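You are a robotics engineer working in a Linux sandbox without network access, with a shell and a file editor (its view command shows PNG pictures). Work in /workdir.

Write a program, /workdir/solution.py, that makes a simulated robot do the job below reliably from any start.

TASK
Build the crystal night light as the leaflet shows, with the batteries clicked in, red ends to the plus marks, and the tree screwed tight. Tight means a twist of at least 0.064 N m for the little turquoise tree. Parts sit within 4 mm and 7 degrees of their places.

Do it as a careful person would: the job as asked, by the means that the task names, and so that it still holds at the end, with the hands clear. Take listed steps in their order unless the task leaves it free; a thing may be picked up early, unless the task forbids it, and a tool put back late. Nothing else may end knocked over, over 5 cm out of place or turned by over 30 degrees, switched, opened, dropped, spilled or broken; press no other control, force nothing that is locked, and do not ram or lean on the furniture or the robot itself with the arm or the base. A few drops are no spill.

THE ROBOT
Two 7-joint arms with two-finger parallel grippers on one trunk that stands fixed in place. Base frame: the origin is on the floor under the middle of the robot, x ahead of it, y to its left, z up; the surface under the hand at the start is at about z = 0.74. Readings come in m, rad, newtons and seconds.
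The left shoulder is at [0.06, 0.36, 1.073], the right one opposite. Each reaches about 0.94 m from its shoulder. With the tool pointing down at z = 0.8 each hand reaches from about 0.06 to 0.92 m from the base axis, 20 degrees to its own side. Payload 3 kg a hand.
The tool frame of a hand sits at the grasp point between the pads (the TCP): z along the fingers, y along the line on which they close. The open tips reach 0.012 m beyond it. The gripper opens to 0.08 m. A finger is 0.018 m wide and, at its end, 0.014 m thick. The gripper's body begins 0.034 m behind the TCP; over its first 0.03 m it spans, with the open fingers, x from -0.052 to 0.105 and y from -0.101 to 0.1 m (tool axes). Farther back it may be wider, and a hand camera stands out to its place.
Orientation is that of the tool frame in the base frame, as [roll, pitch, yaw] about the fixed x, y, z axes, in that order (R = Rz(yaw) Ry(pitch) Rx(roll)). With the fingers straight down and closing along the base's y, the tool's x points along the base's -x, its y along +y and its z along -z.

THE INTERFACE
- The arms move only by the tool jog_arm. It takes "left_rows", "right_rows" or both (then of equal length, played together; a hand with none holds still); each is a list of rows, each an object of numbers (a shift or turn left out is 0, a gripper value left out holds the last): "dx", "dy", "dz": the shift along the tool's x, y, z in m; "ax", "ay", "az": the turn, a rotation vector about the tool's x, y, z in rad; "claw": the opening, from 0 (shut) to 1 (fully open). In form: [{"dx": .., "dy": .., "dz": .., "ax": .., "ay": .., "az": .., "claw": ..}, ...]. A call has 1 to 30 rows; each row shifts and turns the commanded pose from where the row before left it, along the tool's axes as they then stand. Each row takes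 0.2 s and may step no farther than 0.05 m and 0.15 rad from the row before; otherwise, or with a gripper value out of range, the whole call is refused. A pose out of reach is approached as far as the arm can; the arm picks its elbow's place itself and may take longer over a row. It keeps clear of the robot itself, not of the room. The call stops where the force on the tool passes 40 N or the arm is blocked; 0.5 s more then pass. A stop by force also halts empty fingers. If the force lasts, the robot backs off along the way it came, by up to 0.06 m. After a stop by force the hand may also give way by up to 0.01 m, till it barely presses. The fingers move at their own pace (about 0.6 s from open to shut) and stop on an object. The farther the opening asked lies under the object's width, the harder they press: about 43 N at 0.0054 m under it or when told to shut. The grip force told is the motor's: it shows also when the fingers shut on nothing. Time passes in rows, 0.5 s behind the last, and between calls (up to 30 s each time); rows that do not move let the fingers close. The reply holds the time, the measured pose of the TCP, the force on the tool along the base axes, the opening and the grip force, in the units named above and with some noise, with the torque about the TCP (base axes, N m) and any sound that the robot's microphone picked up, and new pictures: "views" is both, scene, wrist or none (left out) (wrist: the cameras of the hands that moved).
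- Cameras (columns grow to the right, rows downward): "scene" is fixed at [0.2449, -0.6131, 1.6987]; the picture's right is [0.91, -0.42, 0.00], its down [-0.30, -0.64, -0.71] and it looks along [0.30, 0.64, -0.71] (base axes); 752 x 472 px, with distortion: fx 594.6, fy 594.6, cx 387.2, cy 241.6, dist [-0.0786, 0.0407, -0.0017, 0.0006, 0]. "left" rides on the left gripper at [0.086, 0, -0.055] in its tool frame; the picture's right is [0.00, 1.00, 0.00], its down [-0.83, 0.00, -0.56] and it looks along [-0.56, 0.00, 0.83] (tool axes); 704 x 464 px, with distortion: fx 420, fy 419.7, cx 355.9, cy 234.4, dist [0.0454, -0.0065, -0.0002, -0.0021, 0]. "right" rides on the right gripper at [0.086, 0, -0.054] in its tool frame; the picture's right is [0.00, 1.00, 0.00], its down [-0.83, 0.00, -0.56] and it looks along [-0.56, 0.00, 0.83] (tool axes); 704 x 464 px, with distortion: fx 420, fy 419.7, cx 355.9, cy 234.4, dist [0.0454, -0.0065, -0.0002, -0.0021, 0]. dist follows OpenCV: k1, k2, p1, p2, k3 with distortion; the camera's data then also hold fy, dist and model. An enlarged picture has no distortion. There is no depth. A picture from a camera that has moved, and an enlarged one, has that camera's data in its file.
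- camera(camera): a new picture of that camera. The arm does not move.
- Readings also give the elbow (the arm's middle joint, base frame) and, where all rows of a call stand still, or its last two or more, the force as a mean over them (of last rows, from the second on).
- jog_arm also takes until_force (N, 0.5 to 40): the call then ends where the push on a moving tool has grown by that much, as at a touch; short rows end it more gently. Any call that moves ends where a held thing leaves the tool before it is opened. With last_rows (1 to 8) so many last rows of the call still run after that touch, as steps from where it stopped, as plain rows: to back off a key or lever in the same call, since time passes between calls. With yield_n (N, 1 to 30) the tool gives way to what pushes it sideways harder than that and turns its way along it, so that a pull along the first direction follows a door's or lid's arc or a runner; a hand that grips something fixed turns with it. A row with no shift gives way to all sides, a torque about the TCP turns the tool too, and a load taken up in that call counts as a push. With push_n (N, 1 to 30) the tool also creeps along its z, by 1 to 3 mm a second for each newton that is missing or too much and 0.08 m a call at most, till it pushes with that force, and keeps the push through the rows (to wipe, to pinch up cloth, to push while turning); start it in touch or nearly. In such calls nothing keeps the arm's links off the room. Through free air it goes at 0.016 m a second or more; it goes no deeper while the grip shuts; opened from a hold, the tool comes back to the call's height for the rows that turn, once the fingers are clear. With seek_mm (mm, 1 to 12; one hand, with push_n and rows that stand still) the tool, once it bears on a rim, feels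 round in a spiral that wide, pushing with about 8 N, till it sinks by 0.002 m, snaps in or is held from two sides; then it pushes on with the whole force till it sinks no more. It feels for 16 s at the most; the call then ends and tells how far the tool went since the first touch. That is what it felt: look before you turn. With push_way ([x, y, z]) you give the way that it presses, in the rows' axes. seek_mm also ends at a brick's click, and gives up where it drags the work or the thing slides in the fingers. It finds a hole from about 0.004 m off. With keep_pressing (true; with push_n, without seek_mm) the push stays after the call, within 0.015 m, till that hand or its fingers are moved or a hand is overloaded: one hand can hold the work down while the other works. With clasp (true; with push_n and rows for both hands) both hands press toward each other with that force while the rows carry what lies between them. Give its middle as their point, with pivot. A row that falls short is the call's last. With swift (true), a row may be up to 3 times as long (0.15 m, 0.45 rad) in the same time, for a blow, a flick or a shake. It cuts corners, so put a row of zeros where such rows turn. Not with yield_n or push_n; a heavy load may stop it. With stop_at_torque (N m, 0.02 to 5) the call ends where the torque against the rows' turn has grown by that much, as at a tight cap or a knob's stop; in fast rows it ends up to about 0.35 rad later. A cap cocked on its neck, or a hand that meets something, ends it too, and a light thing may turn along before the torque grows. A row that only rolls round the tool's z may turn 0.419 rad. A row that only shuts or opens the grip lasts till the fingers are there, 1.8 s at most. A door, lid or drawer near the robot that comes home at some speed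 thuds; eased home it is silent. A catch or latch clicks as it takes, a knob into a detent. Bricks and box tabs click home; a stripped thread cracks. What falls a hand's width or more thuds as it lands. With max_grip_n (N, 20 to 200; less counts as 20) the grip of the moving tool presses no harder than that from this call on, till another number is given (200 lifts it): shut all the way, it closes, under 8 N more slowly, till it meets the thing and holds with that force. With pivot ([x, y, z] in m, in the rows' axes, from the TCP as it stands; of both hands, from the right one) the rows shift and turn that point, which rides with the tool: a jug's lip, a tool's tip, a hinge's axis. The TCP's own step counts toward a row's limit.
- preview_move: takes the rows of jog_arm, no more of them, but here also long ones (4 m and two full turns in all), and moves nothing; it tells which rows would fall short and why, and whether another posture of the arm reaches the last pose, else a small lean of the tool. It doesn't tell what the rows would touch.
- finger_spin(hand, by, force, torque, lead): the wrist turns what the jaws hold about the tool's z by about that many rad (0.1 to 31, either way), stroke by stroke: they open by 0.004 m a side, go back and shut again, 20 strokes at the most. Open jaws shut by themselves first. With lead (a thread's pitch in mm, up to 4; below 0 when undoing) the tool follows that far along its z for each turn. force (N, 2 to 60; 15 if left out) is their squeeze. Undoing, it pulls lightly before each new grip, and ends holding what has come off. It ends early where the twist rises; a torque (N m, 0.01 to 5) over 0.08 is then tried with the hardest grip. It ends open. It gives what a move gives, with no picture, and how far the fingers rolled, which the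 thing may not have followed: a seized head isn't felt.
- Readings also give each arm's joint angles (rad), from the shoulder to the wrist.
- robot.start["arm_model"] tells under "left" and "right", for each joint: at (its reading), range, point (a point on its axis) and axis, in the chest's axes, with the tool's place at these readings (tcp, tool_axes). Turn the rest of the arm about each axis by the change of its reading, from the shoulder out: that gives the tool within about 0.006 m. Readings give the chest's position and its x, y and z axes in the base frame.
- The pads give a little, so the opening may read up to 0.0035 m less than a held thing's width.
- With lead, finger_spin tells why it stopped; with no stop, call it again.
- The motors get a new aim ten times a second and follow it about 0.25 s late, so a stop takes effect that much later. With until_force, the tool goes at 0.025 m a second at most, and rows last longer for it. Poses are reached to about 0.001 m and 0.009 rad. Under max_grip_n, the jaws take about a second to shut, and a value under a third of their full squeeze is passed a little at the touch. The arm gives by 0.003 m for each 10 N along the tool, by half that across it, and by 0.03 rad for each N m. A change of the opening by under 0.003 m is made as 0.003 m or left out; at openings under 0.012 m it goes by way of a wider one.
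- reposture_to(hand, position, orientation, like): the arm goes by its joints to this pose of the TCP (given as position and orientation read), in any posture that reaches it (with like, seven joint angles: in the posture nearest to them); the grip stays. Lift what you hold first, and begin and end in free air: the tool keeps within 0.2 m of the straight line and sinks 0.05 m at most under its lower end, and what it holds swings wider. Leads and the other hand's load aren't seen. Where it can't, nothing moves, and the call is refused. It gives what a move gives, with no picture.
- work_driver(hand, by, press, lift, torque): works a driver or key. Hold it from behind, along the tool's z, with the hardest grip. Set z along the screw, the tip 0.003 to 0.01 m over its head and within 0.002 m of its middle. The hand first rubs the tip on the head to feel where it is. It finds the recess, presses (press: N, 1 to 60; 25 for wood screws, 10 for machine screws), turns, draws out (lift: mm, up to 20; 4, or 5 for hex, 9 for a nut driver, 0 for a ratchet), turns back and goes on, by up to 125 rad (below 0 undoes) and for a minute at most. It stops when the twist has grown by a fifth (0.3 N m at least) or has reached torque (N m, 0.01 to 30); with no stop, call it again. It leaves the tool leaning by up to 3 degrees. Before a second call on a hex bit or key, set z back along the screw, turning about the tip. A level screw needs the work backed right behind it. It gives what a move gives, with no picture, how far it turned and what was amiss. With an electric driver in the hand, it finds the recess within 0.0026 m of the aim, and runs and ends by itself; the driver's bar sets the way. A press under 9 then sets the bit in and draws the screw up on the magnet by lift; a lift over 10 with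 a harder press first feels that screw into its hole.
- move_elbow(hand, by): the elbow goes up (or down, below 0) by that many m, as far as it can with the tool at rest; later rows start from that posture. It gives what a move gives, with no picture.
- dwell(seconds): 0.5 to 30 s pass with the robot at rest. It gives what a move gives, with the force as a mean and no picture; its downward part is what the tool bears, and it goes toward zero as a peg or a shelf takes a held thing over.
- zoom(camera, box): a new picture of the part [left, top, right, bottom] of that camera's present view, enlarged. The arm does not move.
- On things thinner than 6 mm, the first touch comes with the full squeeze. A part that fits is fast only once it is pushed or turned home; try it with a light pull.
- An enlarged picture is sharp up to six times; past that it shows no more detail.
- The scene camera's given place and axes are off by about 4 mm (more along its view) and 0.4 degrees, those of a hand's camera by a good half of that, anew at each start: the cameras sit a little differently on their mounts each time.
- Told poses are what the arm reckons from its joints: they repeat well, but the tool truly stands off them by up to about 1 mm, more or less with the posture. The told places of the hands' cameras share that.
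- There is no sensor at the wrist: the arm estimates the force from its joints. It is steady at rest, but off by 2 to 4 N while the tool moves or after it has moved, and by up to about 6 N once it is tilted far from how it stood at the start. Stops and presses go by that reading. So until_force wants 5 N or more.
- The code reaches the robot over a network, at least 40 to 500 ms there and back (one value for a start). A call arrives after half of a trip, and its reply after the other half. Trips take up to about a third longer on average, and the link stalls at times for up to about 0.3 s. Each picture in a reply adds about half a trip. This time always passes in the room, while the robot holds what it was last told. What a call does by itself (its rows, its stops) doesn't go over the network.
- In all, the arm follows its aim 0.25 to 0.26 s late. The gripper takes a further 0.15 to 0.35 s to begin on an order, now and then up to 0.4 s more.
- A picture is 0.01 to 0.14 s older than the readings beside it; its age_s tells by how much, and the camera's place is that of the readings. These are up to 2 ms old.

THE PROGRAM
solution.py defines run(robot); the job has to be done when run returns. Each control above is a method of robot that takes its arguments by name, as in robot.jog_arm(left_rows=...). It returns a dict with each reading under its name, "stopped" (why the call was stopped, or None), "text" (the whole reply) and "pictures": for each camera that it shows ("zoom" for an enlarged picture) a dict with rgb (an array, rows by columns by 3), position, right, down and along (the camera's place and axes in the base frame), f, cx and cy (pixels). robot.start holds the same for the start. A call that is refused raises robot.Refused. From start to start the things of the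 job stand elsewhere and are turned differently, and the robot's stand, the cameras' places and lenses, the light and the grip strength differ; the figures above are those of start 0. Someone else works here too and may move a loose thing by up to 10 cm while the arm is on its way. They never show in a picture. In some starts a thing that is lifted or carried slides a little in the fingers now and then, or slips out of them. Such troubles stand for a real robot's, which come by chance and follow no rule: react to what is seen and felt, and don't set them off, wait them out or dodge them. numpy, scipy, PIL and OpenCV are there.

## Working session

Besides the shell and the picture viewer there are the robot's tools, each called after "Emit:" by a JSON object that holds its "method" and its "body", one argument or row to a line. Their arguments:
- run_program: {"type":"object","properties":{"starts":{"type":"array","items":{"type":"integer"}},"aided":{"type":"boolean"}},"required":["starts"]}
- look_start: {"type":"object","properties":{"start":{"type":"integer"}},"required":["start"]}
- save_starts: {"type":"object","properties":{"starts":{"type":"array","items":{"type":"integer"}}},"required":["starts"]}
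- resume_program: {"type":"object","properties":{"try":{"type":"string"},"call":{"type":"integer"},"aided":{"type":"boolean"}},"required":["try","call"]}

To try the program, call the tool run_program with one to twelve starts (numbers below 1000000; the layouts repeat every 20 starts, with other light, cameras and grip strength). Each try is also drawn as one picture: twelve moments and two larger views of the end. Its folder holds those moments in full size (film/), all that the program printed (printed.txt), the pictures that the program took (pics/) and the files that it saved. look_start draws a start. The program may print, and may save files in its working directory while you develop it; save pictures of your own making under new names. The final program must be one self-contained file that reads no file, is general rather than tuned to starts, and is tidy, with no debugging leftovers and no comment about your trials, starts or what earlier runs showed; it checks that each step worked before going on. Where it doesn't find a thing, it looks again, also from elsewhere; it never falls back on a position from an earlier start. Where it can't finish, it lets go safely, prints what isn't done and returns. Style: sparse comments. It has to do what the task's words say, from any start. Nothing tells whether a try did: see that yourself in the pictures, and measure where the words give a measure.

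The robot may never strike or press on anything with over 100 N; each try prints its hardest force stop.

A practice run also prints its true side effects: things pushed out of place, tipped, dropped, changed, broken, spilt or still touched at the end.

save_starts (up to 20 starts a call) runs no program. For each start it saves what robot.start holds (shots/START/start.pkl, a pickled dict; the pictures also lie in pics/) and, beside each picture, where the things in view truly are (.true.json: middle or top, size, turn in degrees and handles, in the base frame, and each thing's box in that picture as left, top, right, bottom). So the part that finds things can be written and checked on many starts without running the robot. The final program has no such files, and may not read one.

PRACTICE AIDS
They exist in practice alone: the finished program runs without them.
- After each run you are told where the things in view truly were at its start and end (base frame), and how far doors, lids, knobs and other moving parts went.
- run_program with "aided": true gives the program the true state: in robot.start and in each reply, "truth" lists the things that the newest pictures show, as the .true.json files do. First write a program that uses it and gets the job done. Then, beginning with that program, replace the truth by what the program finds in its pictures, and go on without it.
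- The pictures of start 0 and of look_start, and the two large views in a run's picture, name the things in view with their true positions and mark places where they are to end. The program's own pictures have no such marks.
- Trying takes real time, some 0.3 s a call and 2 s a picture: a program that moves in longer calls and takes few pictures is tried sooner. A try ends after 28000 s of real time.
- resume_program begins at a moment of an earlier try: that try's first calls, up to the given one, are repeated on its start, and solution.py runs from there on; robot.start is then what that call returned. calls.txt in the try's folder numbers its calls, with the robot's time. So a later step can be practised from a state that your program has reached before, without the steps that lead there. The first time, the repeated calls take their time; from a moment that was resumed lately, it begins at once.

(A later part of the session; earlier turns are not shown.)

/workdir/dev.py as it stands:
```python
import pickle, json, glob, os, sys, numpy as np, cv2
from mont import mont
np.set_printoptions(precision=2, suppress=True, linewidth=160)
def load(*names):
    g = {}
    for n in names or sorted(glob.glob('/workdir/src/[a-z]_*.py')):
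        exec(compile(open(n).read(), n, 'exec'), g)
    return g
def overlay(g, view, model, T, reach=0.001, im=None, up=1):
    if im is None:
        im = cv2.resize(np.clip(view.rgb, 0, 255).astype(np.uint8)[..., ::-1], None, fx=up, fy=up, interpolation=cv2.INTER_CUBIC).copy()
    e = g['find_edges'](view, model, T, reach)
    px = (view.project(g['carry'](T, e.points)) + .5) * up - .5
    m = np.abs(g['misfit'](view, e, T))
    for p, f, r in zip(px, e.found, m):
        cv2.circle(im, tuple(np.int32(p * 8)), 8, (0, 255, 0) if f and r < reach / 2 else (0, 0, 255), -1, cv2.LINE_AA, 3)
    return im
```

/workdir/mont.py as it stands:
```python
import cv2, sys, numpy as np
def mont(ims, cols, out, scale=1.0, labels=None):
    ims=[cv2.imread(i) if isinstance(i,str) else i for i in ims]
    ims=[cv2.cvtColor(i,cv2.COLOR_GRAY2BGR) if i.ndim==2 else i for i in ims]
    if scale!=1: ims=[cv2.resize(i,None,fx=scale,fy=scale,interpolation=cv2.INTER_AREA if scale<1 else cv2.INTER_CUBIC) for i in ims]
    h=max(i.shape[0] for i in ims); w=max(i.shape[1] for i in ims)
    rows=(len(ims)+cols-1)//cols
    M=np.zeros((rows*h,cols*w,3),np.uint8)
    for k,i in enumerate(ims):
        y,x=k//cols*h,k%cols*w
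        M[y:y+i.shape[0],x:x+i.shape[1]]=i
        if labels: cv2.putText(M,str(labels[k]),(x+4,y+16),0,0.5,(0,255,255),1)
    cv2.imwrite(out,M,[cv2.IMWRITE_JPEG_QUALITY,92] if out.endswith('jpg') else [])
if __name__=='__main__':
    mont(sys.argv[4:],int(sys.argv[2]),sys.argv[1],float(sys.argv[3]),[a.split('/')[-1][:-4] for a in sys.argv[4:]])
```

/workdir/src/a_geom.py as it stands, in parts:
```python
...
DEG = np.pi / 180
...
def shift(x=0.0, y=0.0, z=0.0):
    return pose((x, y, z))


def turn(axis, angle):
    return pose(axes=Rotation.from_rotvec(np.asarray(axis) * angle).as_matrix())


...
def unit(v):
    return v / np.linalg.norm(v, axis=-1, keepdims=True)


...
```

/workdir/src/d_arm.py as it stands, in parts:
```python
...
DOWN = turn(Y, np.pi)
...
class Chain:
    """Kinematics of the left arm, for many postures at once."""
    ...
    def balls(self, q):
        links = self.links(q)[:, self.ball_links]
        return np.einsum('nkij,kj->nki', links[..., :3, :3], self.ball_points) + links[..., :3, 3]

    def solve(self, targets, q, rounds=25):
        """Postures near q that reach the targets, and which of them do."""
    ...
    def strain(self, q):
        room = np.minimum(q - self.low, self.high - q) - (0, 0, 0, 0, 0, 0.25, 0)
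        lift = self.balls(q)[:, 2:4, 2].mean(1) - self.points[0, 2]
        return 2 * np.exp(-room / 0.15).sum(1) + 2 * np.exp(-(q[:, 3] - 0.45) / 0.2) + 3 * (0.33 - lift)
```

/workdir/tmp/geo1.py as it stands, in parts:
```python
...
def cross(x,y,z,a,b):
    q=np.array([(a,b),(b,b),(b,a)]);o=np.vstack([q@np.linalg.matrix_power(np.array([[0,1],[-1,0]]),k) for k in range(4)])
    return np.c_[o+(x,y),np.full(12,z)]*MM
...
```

Emit:
{"method": "run_program", "body": {
  "starts": [10,11,12,13,14,15,16,17,18,19],
  "aided": true
}}

```text
start 10: the program ran to its end; ended at 13 s after 9 calls; force stops 0; side effects: none; picture: runs/007_start10/film.png
truly, at the start (base frame, m): weighted lamp base middle [0.543, 0.196, 0.764], turned 168.0 degrees; green lamp board middle [0.419, 0.345, 0.746], turned -96.0 degrees; lamp cover middle [0.557, 0.403, 0.775], turned 2.0 degrees; rose quartz crystal middle [0.411, 0.133, 0.759], turned -29.0 degrees; rose quartz crystal middle [0.362, 0.094, 0.759], turned -102.0 degrees; rose quartz crystal middle [0.593, 0.072, 0.759], turned 96.0 degrees; rose quartz crystal middle [0.403, -0.051, 0.759], turned -70.0 degrees; clear case middle [0.732, 0.4, 0.822], turned -146.0 degrees; blue battery middle [0.429, -0.113, 0.747], turned 168.0 degrees; blue battery middle [0.365, 0.184, 0.747], turned -49.0 degrees; blue battery middle [0.392, 0.342, 0.749], turned -106.0 degrees; little turquoise tree middle [0.543, -0.098, 0.761], turned 37.0 degrees; crystal block middle [0.556, 0.0, 0.748], turned -90.0 degrees; battery rest middle [0.426, 0.025, 0.748], turned -90.0 degrees; leaflet middle [0.801, 0.067, 0.873], turned -89.0 degrees; green sign middle [0.631, -0.265, 0.779], turned -90.0 degrees
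truly, at the end (base frame, m): weighted lamp base middle [0.543, 0.196, 0.764], turned 168.0 degrees; green lamp board middle [0.419, 0.345, 0.746], turned -96.0 degrees; lamp cover middle [0.557, 0.403, 0.775], turned 2.0 degrees; rose quartz crystal middle [0.411, 0.133, 0.759], turned -29.0 degrees; rose quartz crystal middle [0.593, 0.072, 0.759], turned 96.0 degrees; rose quartz crystal middle [0.403, -0.051, 0.759], turned -70.0 degrees; clear case middle [0.732, 0.4, 0.822], turned -146.0 degrees; blue battery middle [0.429, -0.113, 0.747], turned 168.0 degrees; blue battery middle [0.392, 0.342, 0.749], turned -106.0 degrees; little turquoise tree middle [0.543, -0.098, 0.761], turned 37.0 degrees; leaflet middle [0.801, 0.067, 0.873], turned -89.0 degrees; crystal block middle [0.556, 0.0, 0.748], turned -90.0 degrees; battery rest middle [0.426, 0.025, 0.748], turned -90.0 degrees; stepped side middle [0.533, -0.651, 0.85], turned -90.0 degrees; walnut stand base middle [0.533, -0.5, 0.749], turned -90.0 degrees; stepped side middle [0.533, -0.699, 0.85], turned -90.0 degrees
[ True  True  True  True  True] [-0.07 -0.    0.07  0.    0.   -0.    0.  ] 5.0
[ True  True  True  True  True] [-0.01  0.    0.01  0.    0.    0.    0.  ] 7.6
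[ True  True  True  True  True] [-0.28  0.    0.29  0.   -0.01 -0.    0.01] 10.3
[ True  True  True  True  True] [-0.01  0.    0.02 -0.   -0.    0.    0.  ] 13.1

start 11: the program ran to its end; ended at 16 s after 9 calls; force stops 0; side effects: none; picture: runs/007_start11/film.png
truly, at the start (base frame, m): weighted lamp base middle [0.473, 0.173, 0.764], turned 90.0 degrees; green lamp board middle [0.344, 0.451, 0.746], turned -73.0 degrees; lamp cover middle [0.48, 0.351, 0.775], turned -76.0 degrees; rose quartz crystal middle [0.594, 0.259, 0.759], turned -75.0 degrees; rose quartz crystal middle [0.335, 0.292, 0.759], turned -89.0 degrees; rose quartz crystal middle [0.466, -0.109, 0.759], turned 35.0 degrees; rose quartz crystal middle [0.585, 0.023, 0.759], turned 52.0 degrees; clear case middle [0.655, 0.386, 0.822], turned 82.0 degrees; blue battery middle [0.336, 0.139, 0.747], turned -145.0 degrees; blue battery middle [0.364, 0.209, 0.747], turned -49.0 degrees; blue battery middle [0.379, 0.314, 0.747], turned 123.0 degrees; little turquoise tree middle [0.383, -0.062, 0.761], turned 174.0 degrees; battery rest middle [0.376, 0.025, 0.748], turned -90.0 degrees; crystal block middle [0.506, 0.0, 0.748], turned -90.0 degrees; stand shelf middle [0.434, -0.265, 0.758], turned -90.0 degrees; stand shelf middle [0.356, -0.265, 0.758], turned -90.0 degrees
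truly, at the end (base frame, m): weighted lamp base middle [0.473, 0.173, 0.764], turned 90.0 degrees; green lamp board middle [0.344, 0.451, 0.746], turned -73.0 degrees; lamp cover middle [0.48, 0.351, 0.775], turned -76.0 degrees; rose quartz crystal middle [0.594, 0.259, 0.759], turned -75.0 degrees; rose quartz crystal middle [0.335, 0.292, 0.759], turned -89.0 degrees; rose quartz crystal middle [0.466, -0.109, 0.759], turned 35.0 degrees; rose quartz crystal middle [0.585, 0.023, 0.759], turned 52.0 degrees; clear case middle [0.655, 0.386, 0.822], turned 82.0 degrees; blue battery middle [0.336, 0.139, 0.747], turned -145.0 degrees; blue battery middle [0.364, 0.209, 0.747], turned -49.0 degrees; blue battery middle [0.379, 0.314, 0.747], turned 123.0 degrees; little turquoise tree middle [0.383, -0.062, 0.761], turned 174.0 degrees; leaflet middle [0.764, 0.034, 0.873], turned -102.0 degrees; crystal block middle [0.506, 0.0, 0.748], turned -90.0 degrees; stepped side middle [0.483, -0.651, 0.85], turned -90.0 degrees; walnut stand base middle [0.483, -0.5, 0.749], turned -90.0 degrees
[ True  True  True  True  True] [-0.02 -0.    0.02  0.    0.   -0.    0.  ] 5.4
[ True  True  True  True  True] [ 0.  0. -0. -0. -0.  0.  0.] 8.1
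[ True  True  True  True  True] [-0.27 -0.    0.28  0.   -0.01 -0.    0.01] 12.6
[ True  True  True  True  True] [-0.01 -0.    0.02 -0.   -0.01 -0.    0.01] 15.6

start 12: the program ran to its end; ended at 12 s after 9 calls; force stops 0; side effects: none; picture: runs/007_start12/film.png
truly, at the start (base frame, m): weighted lamp base middle [0.503, 0.209, 0.764], turned -14.0 degrees; green lamp board middle [0.434, 0.375, 0.746], turned 174.0 degrees; lamp cover middle [0.565, 0.373, 0.775], turned -97.0 degrees; rose quartz crystal middle [0.486, -0.075, 0.759], turned -115.0 degrees; rose quartz crystal middle [0.704, 0.175, 0.759], turned 77.0 degrees; rose quartz crystal middle [0.499, 0.082, 0.759], turned -88.0 degrees; rose quartz crystal middle [0.481, -0.132, 0.759], turned 62.0 degrees; clear case middle [0.768, 0.422, 0.822], turned 44.0 degrees; blue battery middle [0.613, -0.09, 0.747], turned -153.0 degrees; blue battery middle [0.684, -0.091, 0.747], turned 7.0 degrees; blue battery middle [0.65, 0.258, 0.747], turned 143.0 degrees; little turquoise tree middle [0.669, 0.088, 0.761], turned -125.0 degrees; green sign middle [0.681, -0.265, 0.779], turned -90.0 degrees; stand shelf middle [0.612, -0.265, 0.758], turned -90.0 degrees; shelf rest middle [0.561, -0.265, 0.754], turned -90.0 degrees; stand shelf middle [0.534, -0.265, 0.758], turned -90.0 degrees
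truly, at the end (base frame, m): weighted lamp base middle [0.503, 0.209, 0.764], turned -14.0 degrees; green lamp board middle [0.434, 0.375, 0.746], turned 174.0 degrees; lamp cover middle [0.565, 0.373, 0.775], turned -97.0 degrees; rose quartz crystal middle [0.486, -0.075, 0.759], turned -115.0 degrees; rose quartz crystal middle [0.704, 0.175, 0.759], turned 77.0 degrees; rose quartz crystal middle [0.499, 0.082, 0.759], turned -88.0 degrees; rose quartz crystal middle [0.481, -0.132, 0.759], turned 62.0 degrees; clear case middle [0.768, 0.422, 0.822], turned 44.0 degrees; blue battery middle [0.613, -0.09, 0.747], turned -153.0 degrees; blue battery middle [0.684, -0.091, 0.747], turned 7.0 degrees; blue battery middle [0.65, 0.258, 0.747], turned 143.0 degrees; little turquoise tree middle [0.669, 0.088, 0.761], turned -125.0 degrees; crystal block middle [0.606, 0.0, 0.748], turned -90.0 degrees; battery rest middle [0.476, 0.025, 0.748], turned -90.0 degrees; leaflet middle [0.87, 0.104, 0.873], turned -94.0 degrees; stepped side middle [0.583, -0.651, 0.85], turned -90.0 degrees
[ True  True  True  True  True] [-0.01 -0.    0.01  0.   -0.   -0.   -0.  ] 4.5
[ True  True  True  True  True] [-0.06 -0.    0.06  0.    0.01  0.   -0.01] 6.9
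[ True  True  True  True  True] [-0.11 -0.    0.12  0.   -0.   -0.    0.  ] 9.6
[ True  True  True  True  True] [-0.04 -0.    0.05  0.   -0.01 -0.01  0.01] 12.1

start 13: the program ran to its end; ended at 15 s after 9 calls; force stops 0; side effects: none; picture: runs/007_start13/film.png
truly, at the start (base frame, m): weighted lamp base middle [0.583, 0.19, 0.764], turned -86.0 degrees; green lamp board middle [0.452, 0.375, 0.746], turned -71.0 degrees; lamp cover middle [0.6, 0.397, 0.775], turned -38.0 degrees; rose quartz crystal middle [0.48, 0.175, 0.759], turned 84.0 degrees; rose quartz crystal middle [0.711, 0.086, 0.759], turned 19.0 degrees; rose quartz crystal middle [0.475, -0.041, 0.759], turned 157.0 degrees; rose quartz crystal middle [0.68, 0.004, 0.759], turned -53.0 degrees; clear case middle [0.807, 0.429, 0.822], turned 155.0 degrees; blue battery middle [0.44, 0.094, 0.747], turned -73.0 degrees; blue battery middle [0.407, -0.101, 0.747], turned -7.0 degrees; blue battery middle [0.445, 0.333, 0.749], turned -40.0 degrees; little turquoise tree middle [0.666, -0.097, 0.761], turned 11.0 degrees; green sign middle [0.681, -0.265, 0.779], turned -90.0 degrees; stand shelf middle [0.612, -0.265, 0.758], turned -90.0 degrees; stand shelf middle [0.534, -0.265, 0.758], turned -90.0 degrees; shelf rest middle [0.561, -0.265, 0.754], turned -90.0 degrees
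truly, at the end (base frame, m): weighted lamp base middle [0.583, 0.19, 0.764], turned -86.0 degrees; green lamp board middle [0.452, 0.375, 0.746], turned -71.0 degrees; lamp cover middle [0.6, 0.397, 0.775], turned -38.0 degrees; rose quartz crystal middle [0.48, 0.175, 0.759], turned 84.0 degrees; rose quartz crystal middle [0.711, 0.086, 0.759], turned 19.0 degrees; rose quartz crystal middle [0.475, -0.041, 0.759], turned 157.0 degrees; rose quartz crystal middle [0.68, 0.004, 0.759], turned -53.0 degrees; clear case middle [0.807, 0.429, 0.822], turned 155.0 degrees; blue battery middle [0.44, 0.094, 0.747], turned -73.0 degrees; blue battery middle [0.407, -0.101, 0.747], turned -7.0 degrees; blue battery middle [0.445, 0.333, 0.749], turned -40.0 degrees; little turquoise tree middle [0.666, -0.097, 0.761], turned 11.0 degrees; crystal block middle [0.606, 0.0, 0.748], turned -90.0 degrees; battery rest middle [0.476, 0.025, 0.748], turned -90.0 degrees; leaflet middle [0.877, 0.095, 0.873], turned -100.0 degrees; stepped side middle [0.583, -0.651, 0.85], turned -90.0 degrees
[ True  True  True  True  True] [ 0.   -0.   -0.    0.    0.   -0.01 -0.  ] 5.0
[ True  True  True  True  True] [-0.05  0.    0.05 -0.    0.01  0.   -0.  ] 7.5
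[ True  True  True  True  True] [-0.13 -0.    0.13  0.   -0.   -0.    0.01] 11.9
[ True  True  True  True  True] [ 0.01  0.   -0.02 -0.    0.    0.   -0.01] 14.8

start 14: the program ran to its end; ended at 14 s after 9 calls; force stops 0; side effects: none; picture: runs/007_start14/film.png
truly, at the start (base frame, m): weighted lamp base middle [0.56, 0.213, 0.764], turned -10.0 degrees; green lamp board middle [0.393, 0.286, 0.746], turned -7.0 degrees; lamp cover middle [0.53, 0.443, 0.775], turned 128.0 degrees; rose quartz crystal middle [0.512, 0.333, 0.759], turned -148.0 degrees; rose quartz crystal middle [0.666, 0.103, 0.759], turned 14.0 degrees; rose quartz crystal middle [0.357, 0.212, 0.759], turned -150.0 degrees; rose quartz crystal middle [0.517, 0.097, 0.759], turned 108.0 degrees; clear case middle [0.748, 0.402, 0.822], turned -21.0 degrees; blue battery middle [0.383, 0.283, 0.76], turned 52.0 degrees; blue battery middle [0.364, -0.064, 0.747], turned -6.0 degrees; blue battery middle [0.416, 0.111, 0.747], turned 159.0 degrees; little turquoise tree middle [0.561, -0.092, 0.761], turned 95.0 degrees; crystal block middle [0.556, 0.0, 0.748], turned -90.0 degrees; battery rest middle [0.426, 0.025, 0.748], turned -90.0 degrees; stand shelf middle [0.484, -0.265, 0.758], turned -90.0 degrees; stand shelf middle [0.406, -0.265, 0.758], turned -90.0 degrees
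truly, at the end (base frame, m): weighted lamp base middle [0.56, 0.213, 0.764], turned -10.0 degrees; green lamp board middle [0.393, 0.286, 0.746], turned -7.0 degrees; lamp cover middle [0.53, 0.443, 0.775], turned 128.0 degrees; rose quartz crystal middle [0.512, 0.333, 0.759], turned -148.0 degrees; rose quartz crystal middle [0.666, 0.103, 0.759], turned 14.0 degrees; rose quartz crystal middle [0.357, 0.212, 0.759], turned -150.0 degrees; rose quartz crystal middle [0.517, 0.097, 0.759], turned 108.0 degrees; clear case middle [0.748, 0.402, 0.822], turned -21.0 degrees; blue battery middle [0.383, 0.283, 0.76], turned 52.0 degrees; blue battery middle [0.364, -0.064, 0.747], turned -6.0 degrees; blue battery middle [0.416, 0.111, 0.747], turned 159.0 degrees; little turquoise tree middle [0.561, -0.092, 0.761], turned 95.0 degrees; crystal block middle [0.556, 0.0, 0.748], turned -90.0 degrees; leaflet middle [0.822, 0.076, 0.873], turned -100.0 degrees; stepped side middle [0.533, -0.651, 0.85], turned -90.0 degrees; battery rest middle [0.426, 0.025, 0.748], turned -90.0 degrees
[ True  True  True  True  True] [ 0.02 -0.   -0.03  0.   -0.   -0.    0.  ] 5.0
[ True  True  True  True  True] [-0.03  0.    0.03 -0.    0.    0.   -0.  ] 7.3
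[ True  True  True  True  True] [-0.13  0.    0.13 -0.   -0.01 -0.    0.  ] 11.2
[ True  True  True  True  True] [ 0.01 -0.   -0.02  0.    0.    0.   -0.01] 13.7

start 15: the program ran to its end; ended at 15 s after 9 calls; force stops 0; side effects: none; picture: runs/007_start15/film.png
truly, at the start (base frame, m): weighted lamp base middle [0.538, 0.169, 0.764], turned -97.0 degrees; green lamp board middle [0.34, 0.225, 0.746], turned 94.0 degrees; lamp cover middle [0.409, 0.361, 0.775], turned -63.0 degrees; rose quartz crystal middle [0.411, 0.142, 0.759], turned 140.0 degrees; rose quartz crystal middle [0.409, 0.2, 0.759], turned -9.0 degrees; rose quartz crystal middle [0.374, 0.149, 0.759], turned 76.0 degrees; rose quartz crystal middle [0.453, -0.107, 0.759], turned 25.0 degrees; clear case middle [0.683, 0.419, 0.822], turned 12.0 degrees; blue battery middle [0.295, 0.108, 0.747], turned -118.0 degrees; blue battery middle [0.556, -0.087, 0.747], turned 27.0 degrees; blue battery middle [0.291, 0.013, 0.747], turned 121.0 degrees; little turquoise tree middle [0.34, -0.071, 0.761], turned 48.0 degrees; green sign middle [0.581, -0.265, 0.779], turned -90.0 degrees; stand shelf middle [0.512, -0.265, 0.758], turned -90.0 degrees; crystal block middle [0.506, 0.0, 0.748], turned -90.0 degrees; shelf rest middle [0.461, -0.265, 0.754], turned -90.0 degrees
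truly, at the end (base frame, m): weighted lamp base middle [0.538, 0.169, 0.764], turned -97.0 degrees; green lamp board middle [0.34, 0.225, 0.746], turned 94.0 degrees; lamp cover middle [0.409, 0.361, 0.775], turned -63.0 degrees; rose quartz crystal middle [0.411, 0.142, 0.759], turned 140.0 degrees; rose quartz crystal middle [0.409, 0.2, 0.759], turned -9.0 degrees; rose quartz crystal middle [0.374, 0.149, 0.759], turned 76.0 degrees; rose quartz crystal middle [0.453, -0.107, 0.759], turned 25.0 degrees; clear case middle [0.683, 0.419, 0.822], turned 12.0 degrees; blue battery middle [0.295, 0.108, 0.747], turned -118.0 degrees; blue battery middle [0.556, -0.087, 0.747], turned 27.0 degrees; blue battery middle [0.291, 0.013, 0.747], turned 121.0 degrees; little turquoise tree middle [0.34, -0.071, 0.761], turned 48.0 degrees; leaflet middle [0.795, 0.102, 0.873], turned -86.0 degrees; crystal block middle [0.506, 0.0, 0.748], turned -90.0 degrees; stepped side middle [0.483, -0.651, 0.85], turned -90.0 degrees; walnut stand base middle [0.483, -0.5, 0.749], turned -90.0 degrees
[ True  True  True  True  True] [ 0.01 -0.   -0.01  0.    0.   -0.   -0.  ] 5.3
[ True  True  True  True  True] [-0.05 -0.    0.04  0.    0.01 -0.01 -0.01] 8.1
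[ True  True  True  True  True] [-0.15 -0.    0.16  0.01 -0.   -0.01  0.01] 11.3
[ True  True  True  True  True] [-0.02 -0.    0.02  0.   -0.01 -0.    0.  ] 14.6

start 16: the program ran to its end; ended at 14 s after 9 calls; force stops 0; side effects: none; picture: runs/007_start16/film.png
truly, at the start (base frame, m): weighted lamp base middle [0.362, 0.141, 0.764], turned 3.0 degrees; green lamp board middle [0.345, 0.41, 0.746], turned 155.0 degrees; lamp cover middle [0.531, 0.323, 0.775], turned -98.0 degrees; rose quartz crystal middle [0.577, -0.05, 0.759], turned -9.0 degrees; rose quartz crystal middle [0.527, 0.043, 0.759], turned -150.0 degrees; rose quartz crystal middle [0.495, 0.225, 0.759], turned -119.0 degrees; rose quartz crystal middle [0.26, 0.084, 0.759], turned -63.0 degrees; clear case middle [0.686, 0.402, 0.822], turned -70.0 degrees; blue battery middle [0.422, -0.107, 0.747], turned -76.0 degrees; blue battery middle [0.257, 0.028, 0.747], turned 89.0 degrees; blue battery middle [0.259, 0.19, 0.747], turned 86.0 degrees; little turquoise tree middle [0.317, -0.071, 0.761], turned 64.0 degrees; green sign middle [0.531, -0.265, 0.779], turned -90.0 degrees; leaflet middle [0.72, -0.43, 0.873], turned -90.0 degrees; stand shelf middle [0.462, -0.265, 0.758], turned -90.0 degrees; leaflet middle [0.734, 0.081, 0.873], turned -83.0 degrees
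truly, at the end (base frame, m): weighted lamp base middle [0.362, 0.141, 0.764], turned 3.0 degrees; green lamp board middle [0.345, 0.41, 0.746], turned 155.0 degrees; lamp cover middle [0.531, 0.323, 0.775], turned -98.0 degrees; rose quartz crystal middle [0.577, -0.05, 0.759], turned -9.0 degrees; rose quartz crystal middle [0.527, 0.043, 0.759], turned -150.0 degrees; rose quartz crystal middle [0.495, 0.225, 0.759], turned -119.0 degrees; rose quartz crystal middle [0.26, 0.084, 0.759], turned -63.0 degrees; clear case middle [0.686, 0.402, 0.822], turned -70.0 degrees; blue battery middle [0.422, -0.107, 0.747], turned -76.0 degrees; blue battery middle [0.257, 0.028, 0.747], turned 89.0 degrees; blue battery middle [0.259, 0.19, 0.747], turned 86.0 degrees; little turquoise tree middle [0.317, -0.071, 0.761], turned 64.0 degrees; leaflet middle [0.734, 0.081, 0.873], turned -83.0 degrees; stepped side middle [0.433, -0.651, 0.85], turned -90.0 degrees; walnut stand base middle [0.433, -0.5, 0.749], turned -90.0 degrees; stepped side middle [0.433, -0.699, 0.85], turned -90.0 degrees
[ True  True  True  True  True] [ 0.01 -0.   -0.01  0.   -0.   -0.   -0.  ] 5.1
[ True  True  True  True  True] [-0.04 -0.    0.04  0.    0.   -0.   -0.01] 7.2
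[ True  True  True  True  True] [-0.13  0.    0.13 -0.   -0.01  0.    0.  ] 11.2
[ True  True  True  True  True] [ 0.01  0.   -0.01 -0.01  0.    0.   -0.  ] 13.6

start 17: the program ran to its end; ended at 12 s after 9 calls; force stops 0; side effects: none; picture: runs/007_start17/film.png
truly, at the start (base frame, m): weighted lamp base middle [0.425, 0.279, 0.764], turned -87.0 degrees; green lamp board middle [0.296, 0.425, 0.746], turned -91.0 degrees; lamp cover middle [0.427, 0.432, 0.775], turned 177.0 degrees; rose quartz crystal middle [0.297, 0.018, 0.759], turned -61.0 degrees; rose quartz crystal middle [0.566, 0.199, 0.759], turned 75.0 degrees; rose quartz crystal middle [0.54, 0.165, 0.759], turned -88.0 degrees; rose quartz crystal middle [0.269, 0.077, 0.759], turned 123.0 degrees; clear case middle [0.579, 0.517, 0.822], turned 93.0 degrees; blue battery middle [0.538, 0.295, 0.747], turned -121.0 degrees; blue battery middle [0.494, 0.005, 0.747], turned -46.0 degrees; blue battery middle [0.331, 0.27, 0.747], turned -97.0 degrees; little turquoise tree middle [0.273, 0.264, 0.761], turned -39.0 degrees; green sign middle [0.531, -0.165, 0.779], turned -90.0 degrees; leaflet middle [0.727, 0.137, 0.873], turned -100.0 degrees; crystal block middle [0.456, 0.1, 0.748], turned -90.0 degrees; stand shelf middle [0.462, -0.165, 0.758], turned -90.0 degrees
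truly, at the end (base frame, m): weighted lamp base middle [0.425, 0.279, 0.764], turned -87.0 degrees; green lamp board middle [0.296, 0.425, 0.746], turned -91.0 degrees; lamp cover middle [0.427, 0.432, 0.775], turned 177.0 degrees; rose quartz crystal middle [0.297, 0.018, 0.759], turned -61.0 degrees; rose quartz crystal middle [0.566, 0.199, 0.759], turned 75.0 degrees; rose quartz crystal middle [0.54, 0.165, 0.759], turned -88.0 degrees; rose quartz crystal middle [0.269, 0.077, 0.759], turned 123.0 degrees; clear case middle [0.579, 0.517, 0.822], turned 93.0 degrees; blue battery middle [0.538, 0.295, 0.747], turned -121.0 degrees; blue battery middle [0.494, 0.005, 0.747], turned -46.0 degrees; blue battery middle [0.331, 0.27, 0.747], turned -97.0 degrees; little turquoise tree middle [0.273, 0.264, 0.761], turned -39.0 degrees; stepped side middle [0.433, -0.551, 0.85], turned -90.0 degrees; leaflet middle [0.727, 0.137, 0.873], turned -100.0 degrees; stepped side middle [0.433, -0.599, 0.85], turned -90.0 degrees; walnut stand base middle [0.433, -0.4, 0.749], turned -90.0 degrees
[ True  True  True  True  True] [-0.11 -0.01  0.1   0.01  0.   -0.01  0.  ] 4.6
[ True  True  True  True  True] [-0.02 -0.    0.02  0.    0.   -0.   -0.  ] 6.8
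[ True  True  True  True  True] [-0.16 -0.    0.16  0.   -0.   -0.    0.  ] 9.2
[ True  True  True  True  True] [-0.02 -0.    0.02  0.   -0.   -0.01  0.  ] 11.6

start 18: the program ran to its end; ended at 15 s after 9 calls; force stops 0; side effects: none; picture: runs/007_start18/film.png
truly, at the start (base frame, m): weighted lamp base middle [0.33, 0.185, 0.764], turned -96.0 degrees; green lamp board middle [0.319, 0.411, 0.746], turned -70.0 degrees; lamp cover middle [0.529, 0.271, 0.775], turned -171.0 degrees; rose quartz crystal middle [0.342, 0.324, 0.759], turned 57.0 degrees; rose quartz crystal middle [0.581, -0.045, 0.759], turned 138.0 degrees; rose quartz crystal middle [0.568, 0.106, 0.759], turned 139.0 degrees; rose quartz crystal middle [0.435, 0.249, 0.759], turned -63.0 degrees; clear case middle [0.573, 0.464, 0.822], turned 87.0 degrees; blue battery middle [0.526, 0.15, 0.747], turned 78.0 degrees; blue battery middle [0.289, 0.04, 0.747], turned -166.0 degrees; blue battery middle [0.305, 0.438, 0.749], turned 14.0 degrees; little turquoise tree middle [0.281, -0.021, 0.761], turned 83.0 degrees; crystal block middle [0.456, 0.05, 0.748], turned -90.0 degrees; leaflet middle [0.726, 0.173, 0.873], turned -92.0 degrees; battery rest middle [0.326, 0.075, 0.748], turned -90.0 degrees; green sign middle [0.531, -0.215, 0.779], turned -90.0 degrees
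truly, at the end (base frame, m): green lamp board middle [0.319, 0.411, 0.746], turned -70.0 degrees; lamp cover middle [0.529, 0.271, 0.775], turned -171.0 degrees; rose quartz crystal middle [0.581, -0.045, 0.759], turned 138.0 degrees; rose quartz crystal middle [0.568, 0.106, 0.759], turned 139.0 degrees; rose quartz crystal middle [0.435, 0.249, 0.759], turned -63.0 degrees; clear case middle [0.573, 0.464, 0.822], turned 87.0 degrees; blue battery middle [0.526, 0.15, 0.747], turned 78.0 degrees; blue battery middle [0.305, 0.438, 0.749], turned 14.0 degrees; stepped side middle [0.433, -0.601, 0.85], turned -90.0 degrees; leaflet middle [0.726, 0.173, 0.873], turned -92.0 degrees; stepped side middle [0.433, -0.649, 0.85], turned -90.0 degrees; walnut stand base middle [0.433, -0.45, 0.749], turned -90.0 degrees; crystal block middle [0.456, 0.05, 0.748], turned -90.0 degrees; slotted block middle [0.434, -0.625, 0.75], turned -90.0 degrees; purple amethyst tree middle [0.401, -0.715, 0.772], turned -90.0 degrees; orange carnelian tree middle [0.321, -0.715, 0.772], turned -90.0 degrees
[ True  True  True  True  True] [-0.02 -0.    0.02  0.01 -0.   -0.01  0.  ] 7.2
[ True  True  True  True  True] [ 0. -0.  0. -0. -0.  0. -0.] 9.7
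[ True  True  True  True  True] [-0.27  0.    0.28  0.   -0.01 -0.    0.01] 12.5
[ True  True  True  True  True] [-0.02 -0.    0.02  0.   -0.01 -0.    0.01] 15.2

start 19: the program ran to its end; ended at 14 s after 9 calls; force stops 0; side effects: none; picture: runs/007_start19/film.png
truly, at the start (base frame, m): weighted lamp base middle [0.551, 0.145, 0.764], turned -90.0 degrees; green lamp board middle [0.486, 0.368, 0.746], turned -146.0 degrees; lamp cover middle [0.645, 0.296, 0.775], turned -69.0 degrees; rose quartz crystal middle [0.433, 0.186, 0.759], turned -146.0 degrees; rose quartz crystal middle [0.443, -0.087, 0.759], turned 159.0 degrees; rose quartz crystal middle [0.684, -0.133, 0.759], turned -129.0 degrees; rose quartz crystal middle [0.519, -0.091, 0.759], turned -100.0 degrees; clear case middle [0.841, 0.406, 0.822], turned -8.0 degrees; blue battery middle [0.404, 0.107, 0.747], turned -19.0 degrees; blue battery middle [0.687, 0.065, 0.747], turned -86.0 degrees; blue battery middle [0.475, 0.01, 0.759], turned 65.0 degrees; little turquoise tree middle [0.576, -0.104, 0.761], turned 109.0 degrees; battery rest middle [0.488, -0.008, 0.748], turned -117.0 degrees; crystal block middle [0.606, 0.0, 0.748], turned -90.0 degrees; stand shelf middle [0.456, -0.265, 0.758], turned -90.0 degrees; stand shelf middle [0.534, -0.265, 0.758], turned -90.0 degrees
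truly, at the end (base frame, m): weighted lamp base middle [0.551, 0.145, 0.764], turned -90.0 degrees; green lamp board middle [0.486, 0.368, 0.746], turned -146.0 degrees; lamp cover middle [0.645, 0.296, 0.775], turned -69.0 degrees; rose quartz crystal middle [0.433, 0.186, 0.759], turned -146.0 degrees; rose quartz crystal middle [0.443, -0.087, 0.759], turned 159.0 degrees; rose quartz crystal middle [0.684, -0.133, 0.759], turned -129.0 degrees; rose quartz crystal middle [0.519, -0.091, 0.759], turned -100.0 degrees; clear case middle [0.841, 0.406, 0.822], turned -8.0 degrees; blue battery middle [0.404, 0.107, 0.747], turned -19.0 degrees; blue battery middle [0.687, 0.065, 0.747], turned -86.0 degrees; blue battery middle [0.475, 0.01, 0.759], turned 65.0 degrees; little turquoise tree middle [0.576, -0.104, 0.761], turned 109.0 degrees; crystal block middle [0.606, 0.0, 0.748], turned -90.0 degrees; battery rest middle [0.488, -0.008, 0.748], turned -117.0 degrees; leaflet middle [0.862, 0.037, 0.873], turned -80.0 degrees; walnut stand base middle [0.583, -0.5, 0.749], turned -90.0 degrees
[ True  True  True  True  True] [-0.02  0.    0.02 -0.    0.    0.    0.  ] 4.5
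[ True  True  True  True  True] [-0. -0.  0. -0.  0. -0.  0.] 6.7
[ True  True  True  True  True] [-0.28  0.    0.28 -0.   -0.01 -0.    0.01] 10.9
[ True  True  True  True  True] [-0.01  0.    0.02 -0.   -0.    0.    0.  ] 13.6
```

```bash
cd /workdir
cat > tmp/sv.py <<'E'
import sys; sys.path.insert(0,'/workdir')
from dev import *
def sv(s):
    return pickle.load(open(glob.glob(f'/workdir/runs/00[67]_start{s}/pics.pkl')[0],'rb'))
if __name__=='__main__':
    ims=[]
    for s in map(int,sys.argv[1:]):
        ims+=[p['rgb'][...,::-1].copy() for p in sv(s)['pics']]
    mont(ims,4,'/workdir/tmp/m.jpg',0.7)
E
python tmp/sv.py 0 2 6 14
```

```text
(no output)
```

View /workdir/tmp/m.jpg

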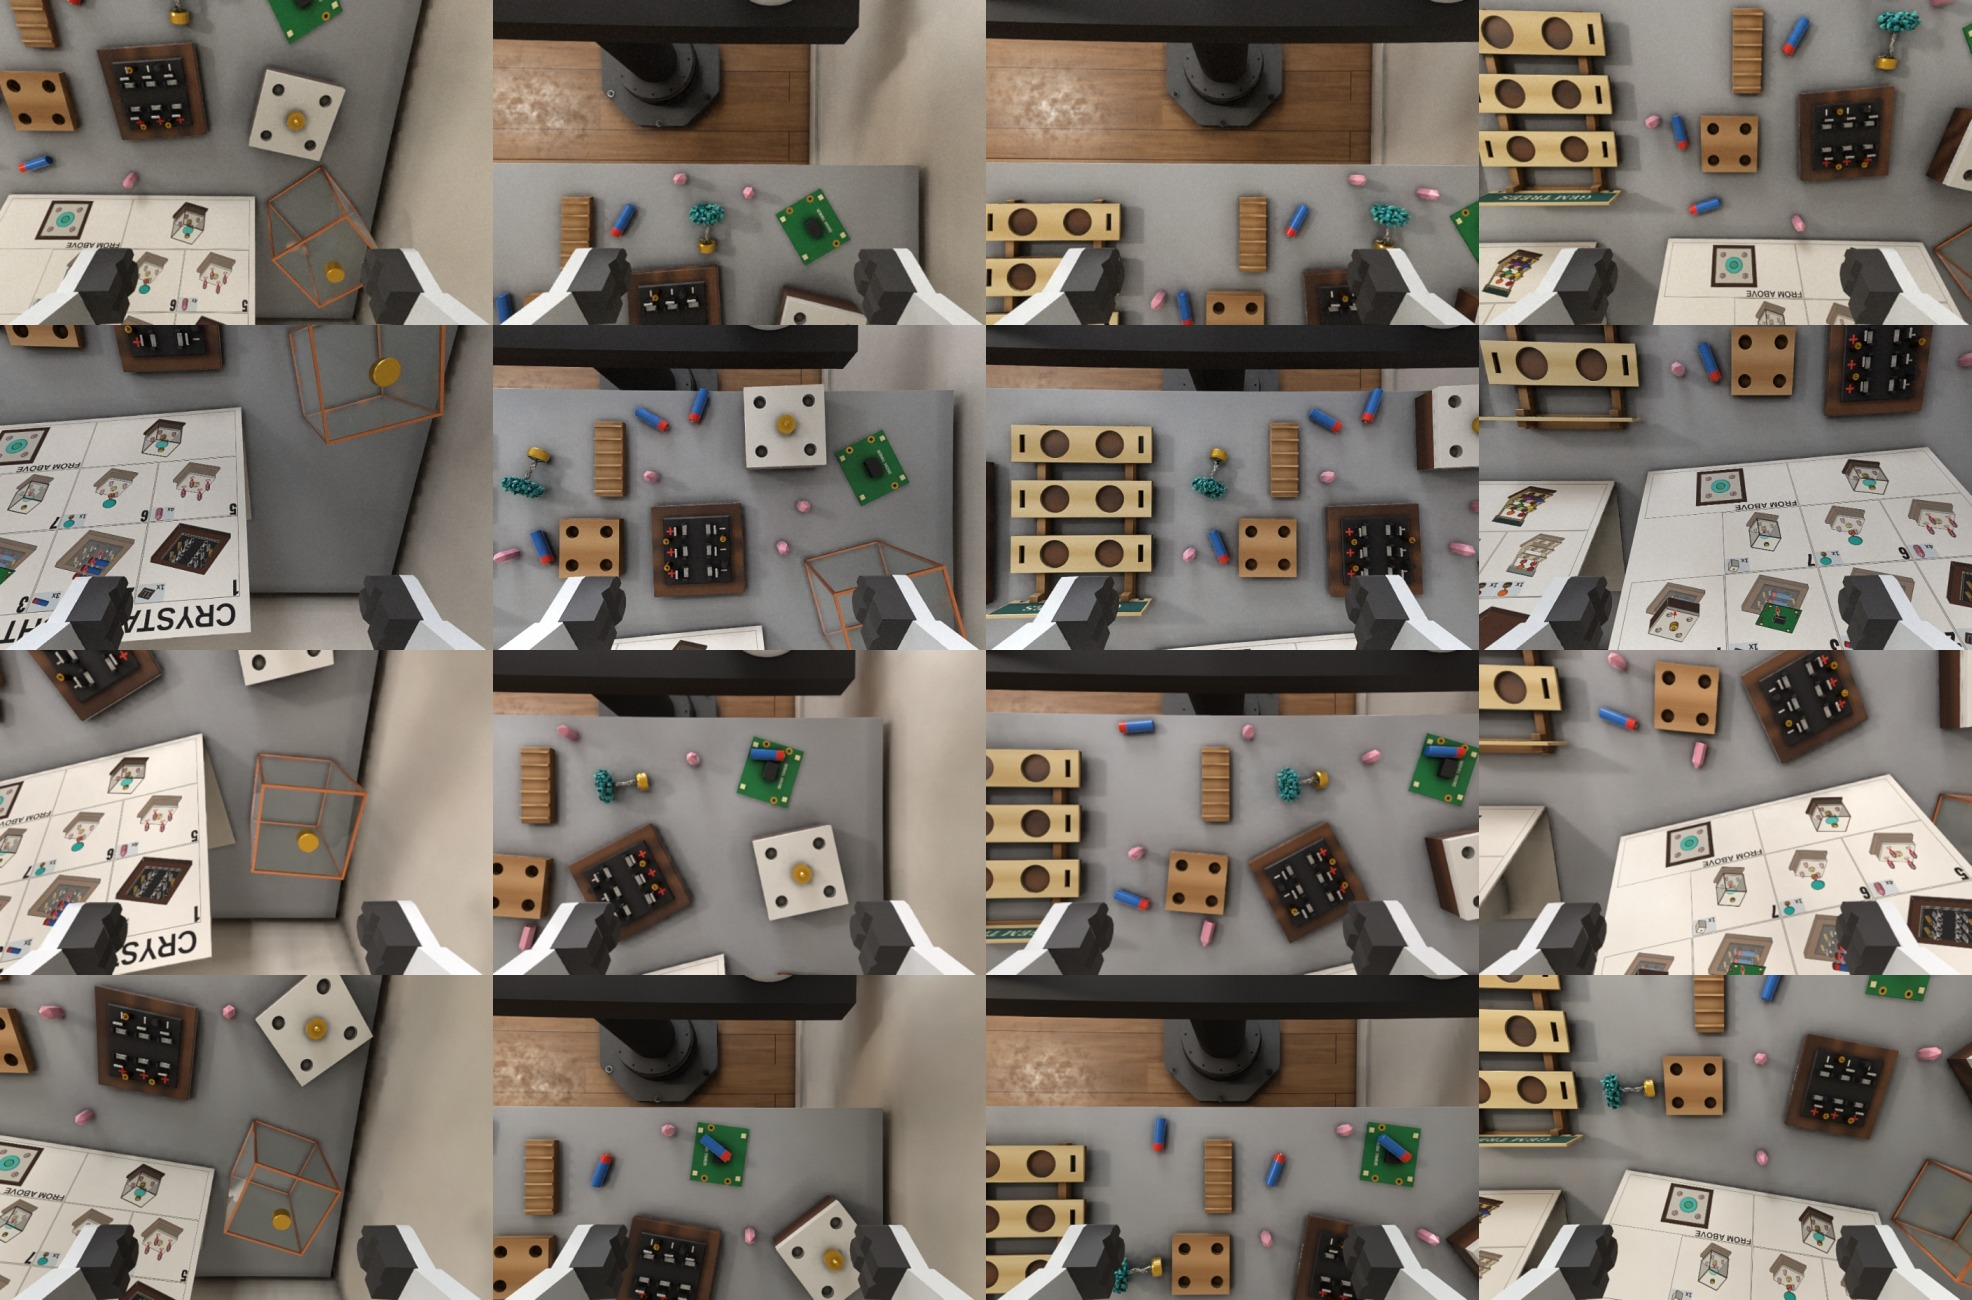

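```bash
cd /workdir; cat > tmp/ik1.py <<'E'
import sys; sys.path.insert(0,'/workdir'); sys.path.insert(0,'/workdir/tmp')
from dev import *; from sv import sv
g=load(); globals().update(g)
d=sv(2); ch=Chain(d['start'])
print('low',ch.low,'\nhigh',ch.high); print(ch.points); print(ch.axes)
print([t for t in d['truth'] if 'cover' in t['name']][0])
rng=np.random.default_rng(0)
import time
for p in [(0.284,0.378,0.80),(0.279,0.361,0.755),(0.296,0.425,0.755),(0.247,0.255,0.753),(0.273,0.264,0.765),(0.841,0.406,0.897),(0.841,0.406,1.07),(0.684,-0.133,0.765)]:
  for lean in (0,10,20):
    u=unit(np.array([p[0]-0.06,p[1]-0.36,0]))
    T=shift(*p)@turn(np.cross(u,Z),lean*DEG*(1 if p[0]<.5 else 1))@DOWN
    q0=rng.uniform(ch.low+.1,ch.high-.1,(300,7))
    t=time.time();q,ok=ch.solve(np.tile(T,(300,1,1)),q0,60)
    s=ch.strain(q)+100*~ok; k=np.argsort(s)[:2]
    print(p,lean,T[:3,2],ok.sum(),s[k],q[k[0]],ch.balls(q)[k[0],2:4].mean(0),round(time.time()-t,2))
E
python tmp/ik1.py
```

```text
low [-2.86 -1.73 -2.86  0.1  -2.86 -0.58 -3.65] 
high [2.86 1.73 2.86 3.04 2.86 3.12 2.08]
[[ 0.06  0.36  1.07]
 [ 0.06  0.36  1.07]
 [-0.06  0.32  1.36]
 [ 0.01  0.34  1.4 ]
 [ 0.36  0.45  1.24]
 [ 0.36  0.45  1.24]
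 [ 0.44  0.48  1.13]]
[[ 0.    0.   -1.  ]
 [-0.32  0.95  0.  ]
 [ 0.38  0.13 -0.92]
 [-0.3   0.95  0.01]
 [-0.77 -0.25  0.58]
 [-0.31  0.95  0.  ]
 [-0.   -0.    1.  ]]
{'name': 'lamp cover', 'centre': [0.284, 0.378, 0.775], 'size': [0.108, 0.108, 0.071], 'yaw': -178.0, 'tilt': 0, 'foot_top_z': [0.74, 0.811]}
(0.284, 0.378, 0.8) 0 [ 0.  0. -1.] 20 [1.81 1.81] [-0.45  0.23  0.55  2.75  2.6  -0.23 -2.53] [0.2  0.38 1.36] 0.08
(0.284, 0.378, 0.8) 10 [ 0.17  0.01 -0.98] 148 [1.26 1.26] [ 0.86  0.11 -0.64  2.9   2.5   0.02 -2.26] [0.16 0.31 1.38] 0.08
(0.284, 0.378, 0.8) 20 [ 0.34  0.03 -0.94] 18 [2.71 2.72] [-1.52 -0.18  1.73  2.98  2.79  0.21 -2.55] [0.14 0.29 1.38] 0.08
(0.279, 0.361, 0.755) 0 [ 0.  0. -1.] 135 [0.89 0.9 ] [ 0.27  0.33  0.03  2.8   2.27 -0.01 -1.97] [0.23 0.31 1.35] 0.08
(0.279, 0.361, 0.755) 10 [ 0.17  0.   -0.98] 131 [1.19 1.2 ] [ 0.93  0.35 -0.58  2.88  2.57  0.22 -2.18] [0.2  0.25 1.35] 0.08
(0.279, 0.361, 0.755) 20 [ 0.34  0.   -0.94] 63 [2.49 2.49] [ 1.44  0.49 -0.92  2.98  2.75  0.47 -2.12] [0.15 0.18 1.33] 0.08
(0.296, 0.425, 0.755) 0 [ 0.  0. -1.] 109 [0.87 0.87] [-0.05  0.33  0.1   2.79  2.   -0.04 -1.96] [0.24 0.36 1.34] 0.08
(0.296, 0.425, 0.755) 10 [ 0.17  0.05 -0.98] 130 [0.85 0.87] [ 0.71  0.38 -0.61  2.83  2.43  0.22 -2.28] [0.23 0.28 1.34] 0.08
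(0.296, 0.425, 0.755) 20 [ 0.33  0.09 -0.94] 134 [1.71 1.71] [-1.98 -0.53  2.21  2.92  2.65  0.46 -2.29] [0.2  0.2  1.32] 0.08
(0.247, 0.255, 0.753) 0 [ 0.  0. -1.] 147 [0.89 0.9 ] [ 0.87  0.33 -0.04  2.82  2.27  0.02 -1.43] [0.18 0.22 1.34] 0.08
(0.247, 0.255, 0.753) 10 [ 0.15 -0.09 -0.98] 139 [1.25 1.27] [ 1.49  0.36 -0.6   2.89  2.57  0.24 -1.65] [0.12 0.19 1.34] 0.08
(0.247, 0.255, 0.753) 20 [ 0.3  -0.17 -0.94] 40 [2.81 2.82] [ 1.88  0.45 -0.88  2.98  2.79  0.46 -1.71] [0.07 0.16 1.33] 0.08
(0.273, 0.264, 0.765) 0 [ 0.  0. -1.] 130 [1.   1.02] [ 0.5   0.3   0.23  2.81  2.08 -0.08 -1.36] [0.2  0.26 1.35] 0.08
(0.273, 0.264, 0.765) 10 [ 0.16 -0.07 -0.98] 172 [0.99 1.1 ] [ 1.36  0.31 -0.59  2.86  2.49  0.18 -1.68] [0.14 0.21 1.35] 0.08
(0.273, 0.264, 0.765) 20 [ 0.31 -0.14 -0.94] 131 [1.97 1.97] [-1.19 -0.49  2.14  2.96  2.66  0.44 -1.6 ] [0.06 0.16 1.33] 0.08
(0.841, 0.406, 0.897) 0 [ 0.  0. -1.] 158 [0.83 0.83] [-0.07  0.99  0.02  0.99 -0.02  1.17 -0.05] [0.37 0.38 1.18] 0.08
(0.841, 0.406, 0.897) 10 [ 0.17  0.01 -0.98] 152 [0.58 0.58] [-0.05  0.85 -0.02  1.29  0.02  0.83 -0.07] [0.35 0.37 1.22] 0.08
(0.841, 0.406, 0.897) 20 [ 0.34  0.02 -0.94] 153 [0.51 0.51] [-0.07  0.77  0.01  1.48 -0.01  0.53 -0.05] [0.34 0.38 1.24] 0.08
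(0.841, 0.406, 1.07) 0 [ 0.  0. -1.] 0 [102.45 102.46] [-0.77  1.39  1.76  1.03 -1.46  1.81 -3.59] [0.34 0.52 1.14] 0.08
(0.841, 0.406, 1.07) 10 [ 0.17  0.01 -0.98] 164 [0.51 0.51] [-0.05  0.7  -0.02  1.09  0.01  1.18 -0.06] [0.33 0.37 1.26] 0.08
(0.841, 0.406, 1.07) 20 [ 0.34  0.02 -0.94] 153 [0.35 0.35] [-0.09  0.57  0.05  1.36 -0.03  0.86 -0.04] [0.3  0.38 1.29] 0.08
(0.684, -0.133, 0.765) 0 [ 0.  0. -1.] 128 [1.74 1.74] [ 0.68  1.33 -0.02  0.7   0.02  1.11  0.66] [0.32 0.16 1.07] 0.08
(0.684, -0.133, 0.765) 10 [ 0.14 -0.11 -0.98] 122 [0.94 0.94] [ 0.7   1.14 -0.05  1.11  0.06  0.72  0.64] [0.31 0.16 1.13] 0.08
(0.684, -0.133, 0.765) 20 [ 0.27 -0.21 -0.94] 136 [0.83 0.83] [ 0.67  1.08 -0.    1.31  0.01  0.41  0.66] [0.31 0.16 1.15] 0.08
```

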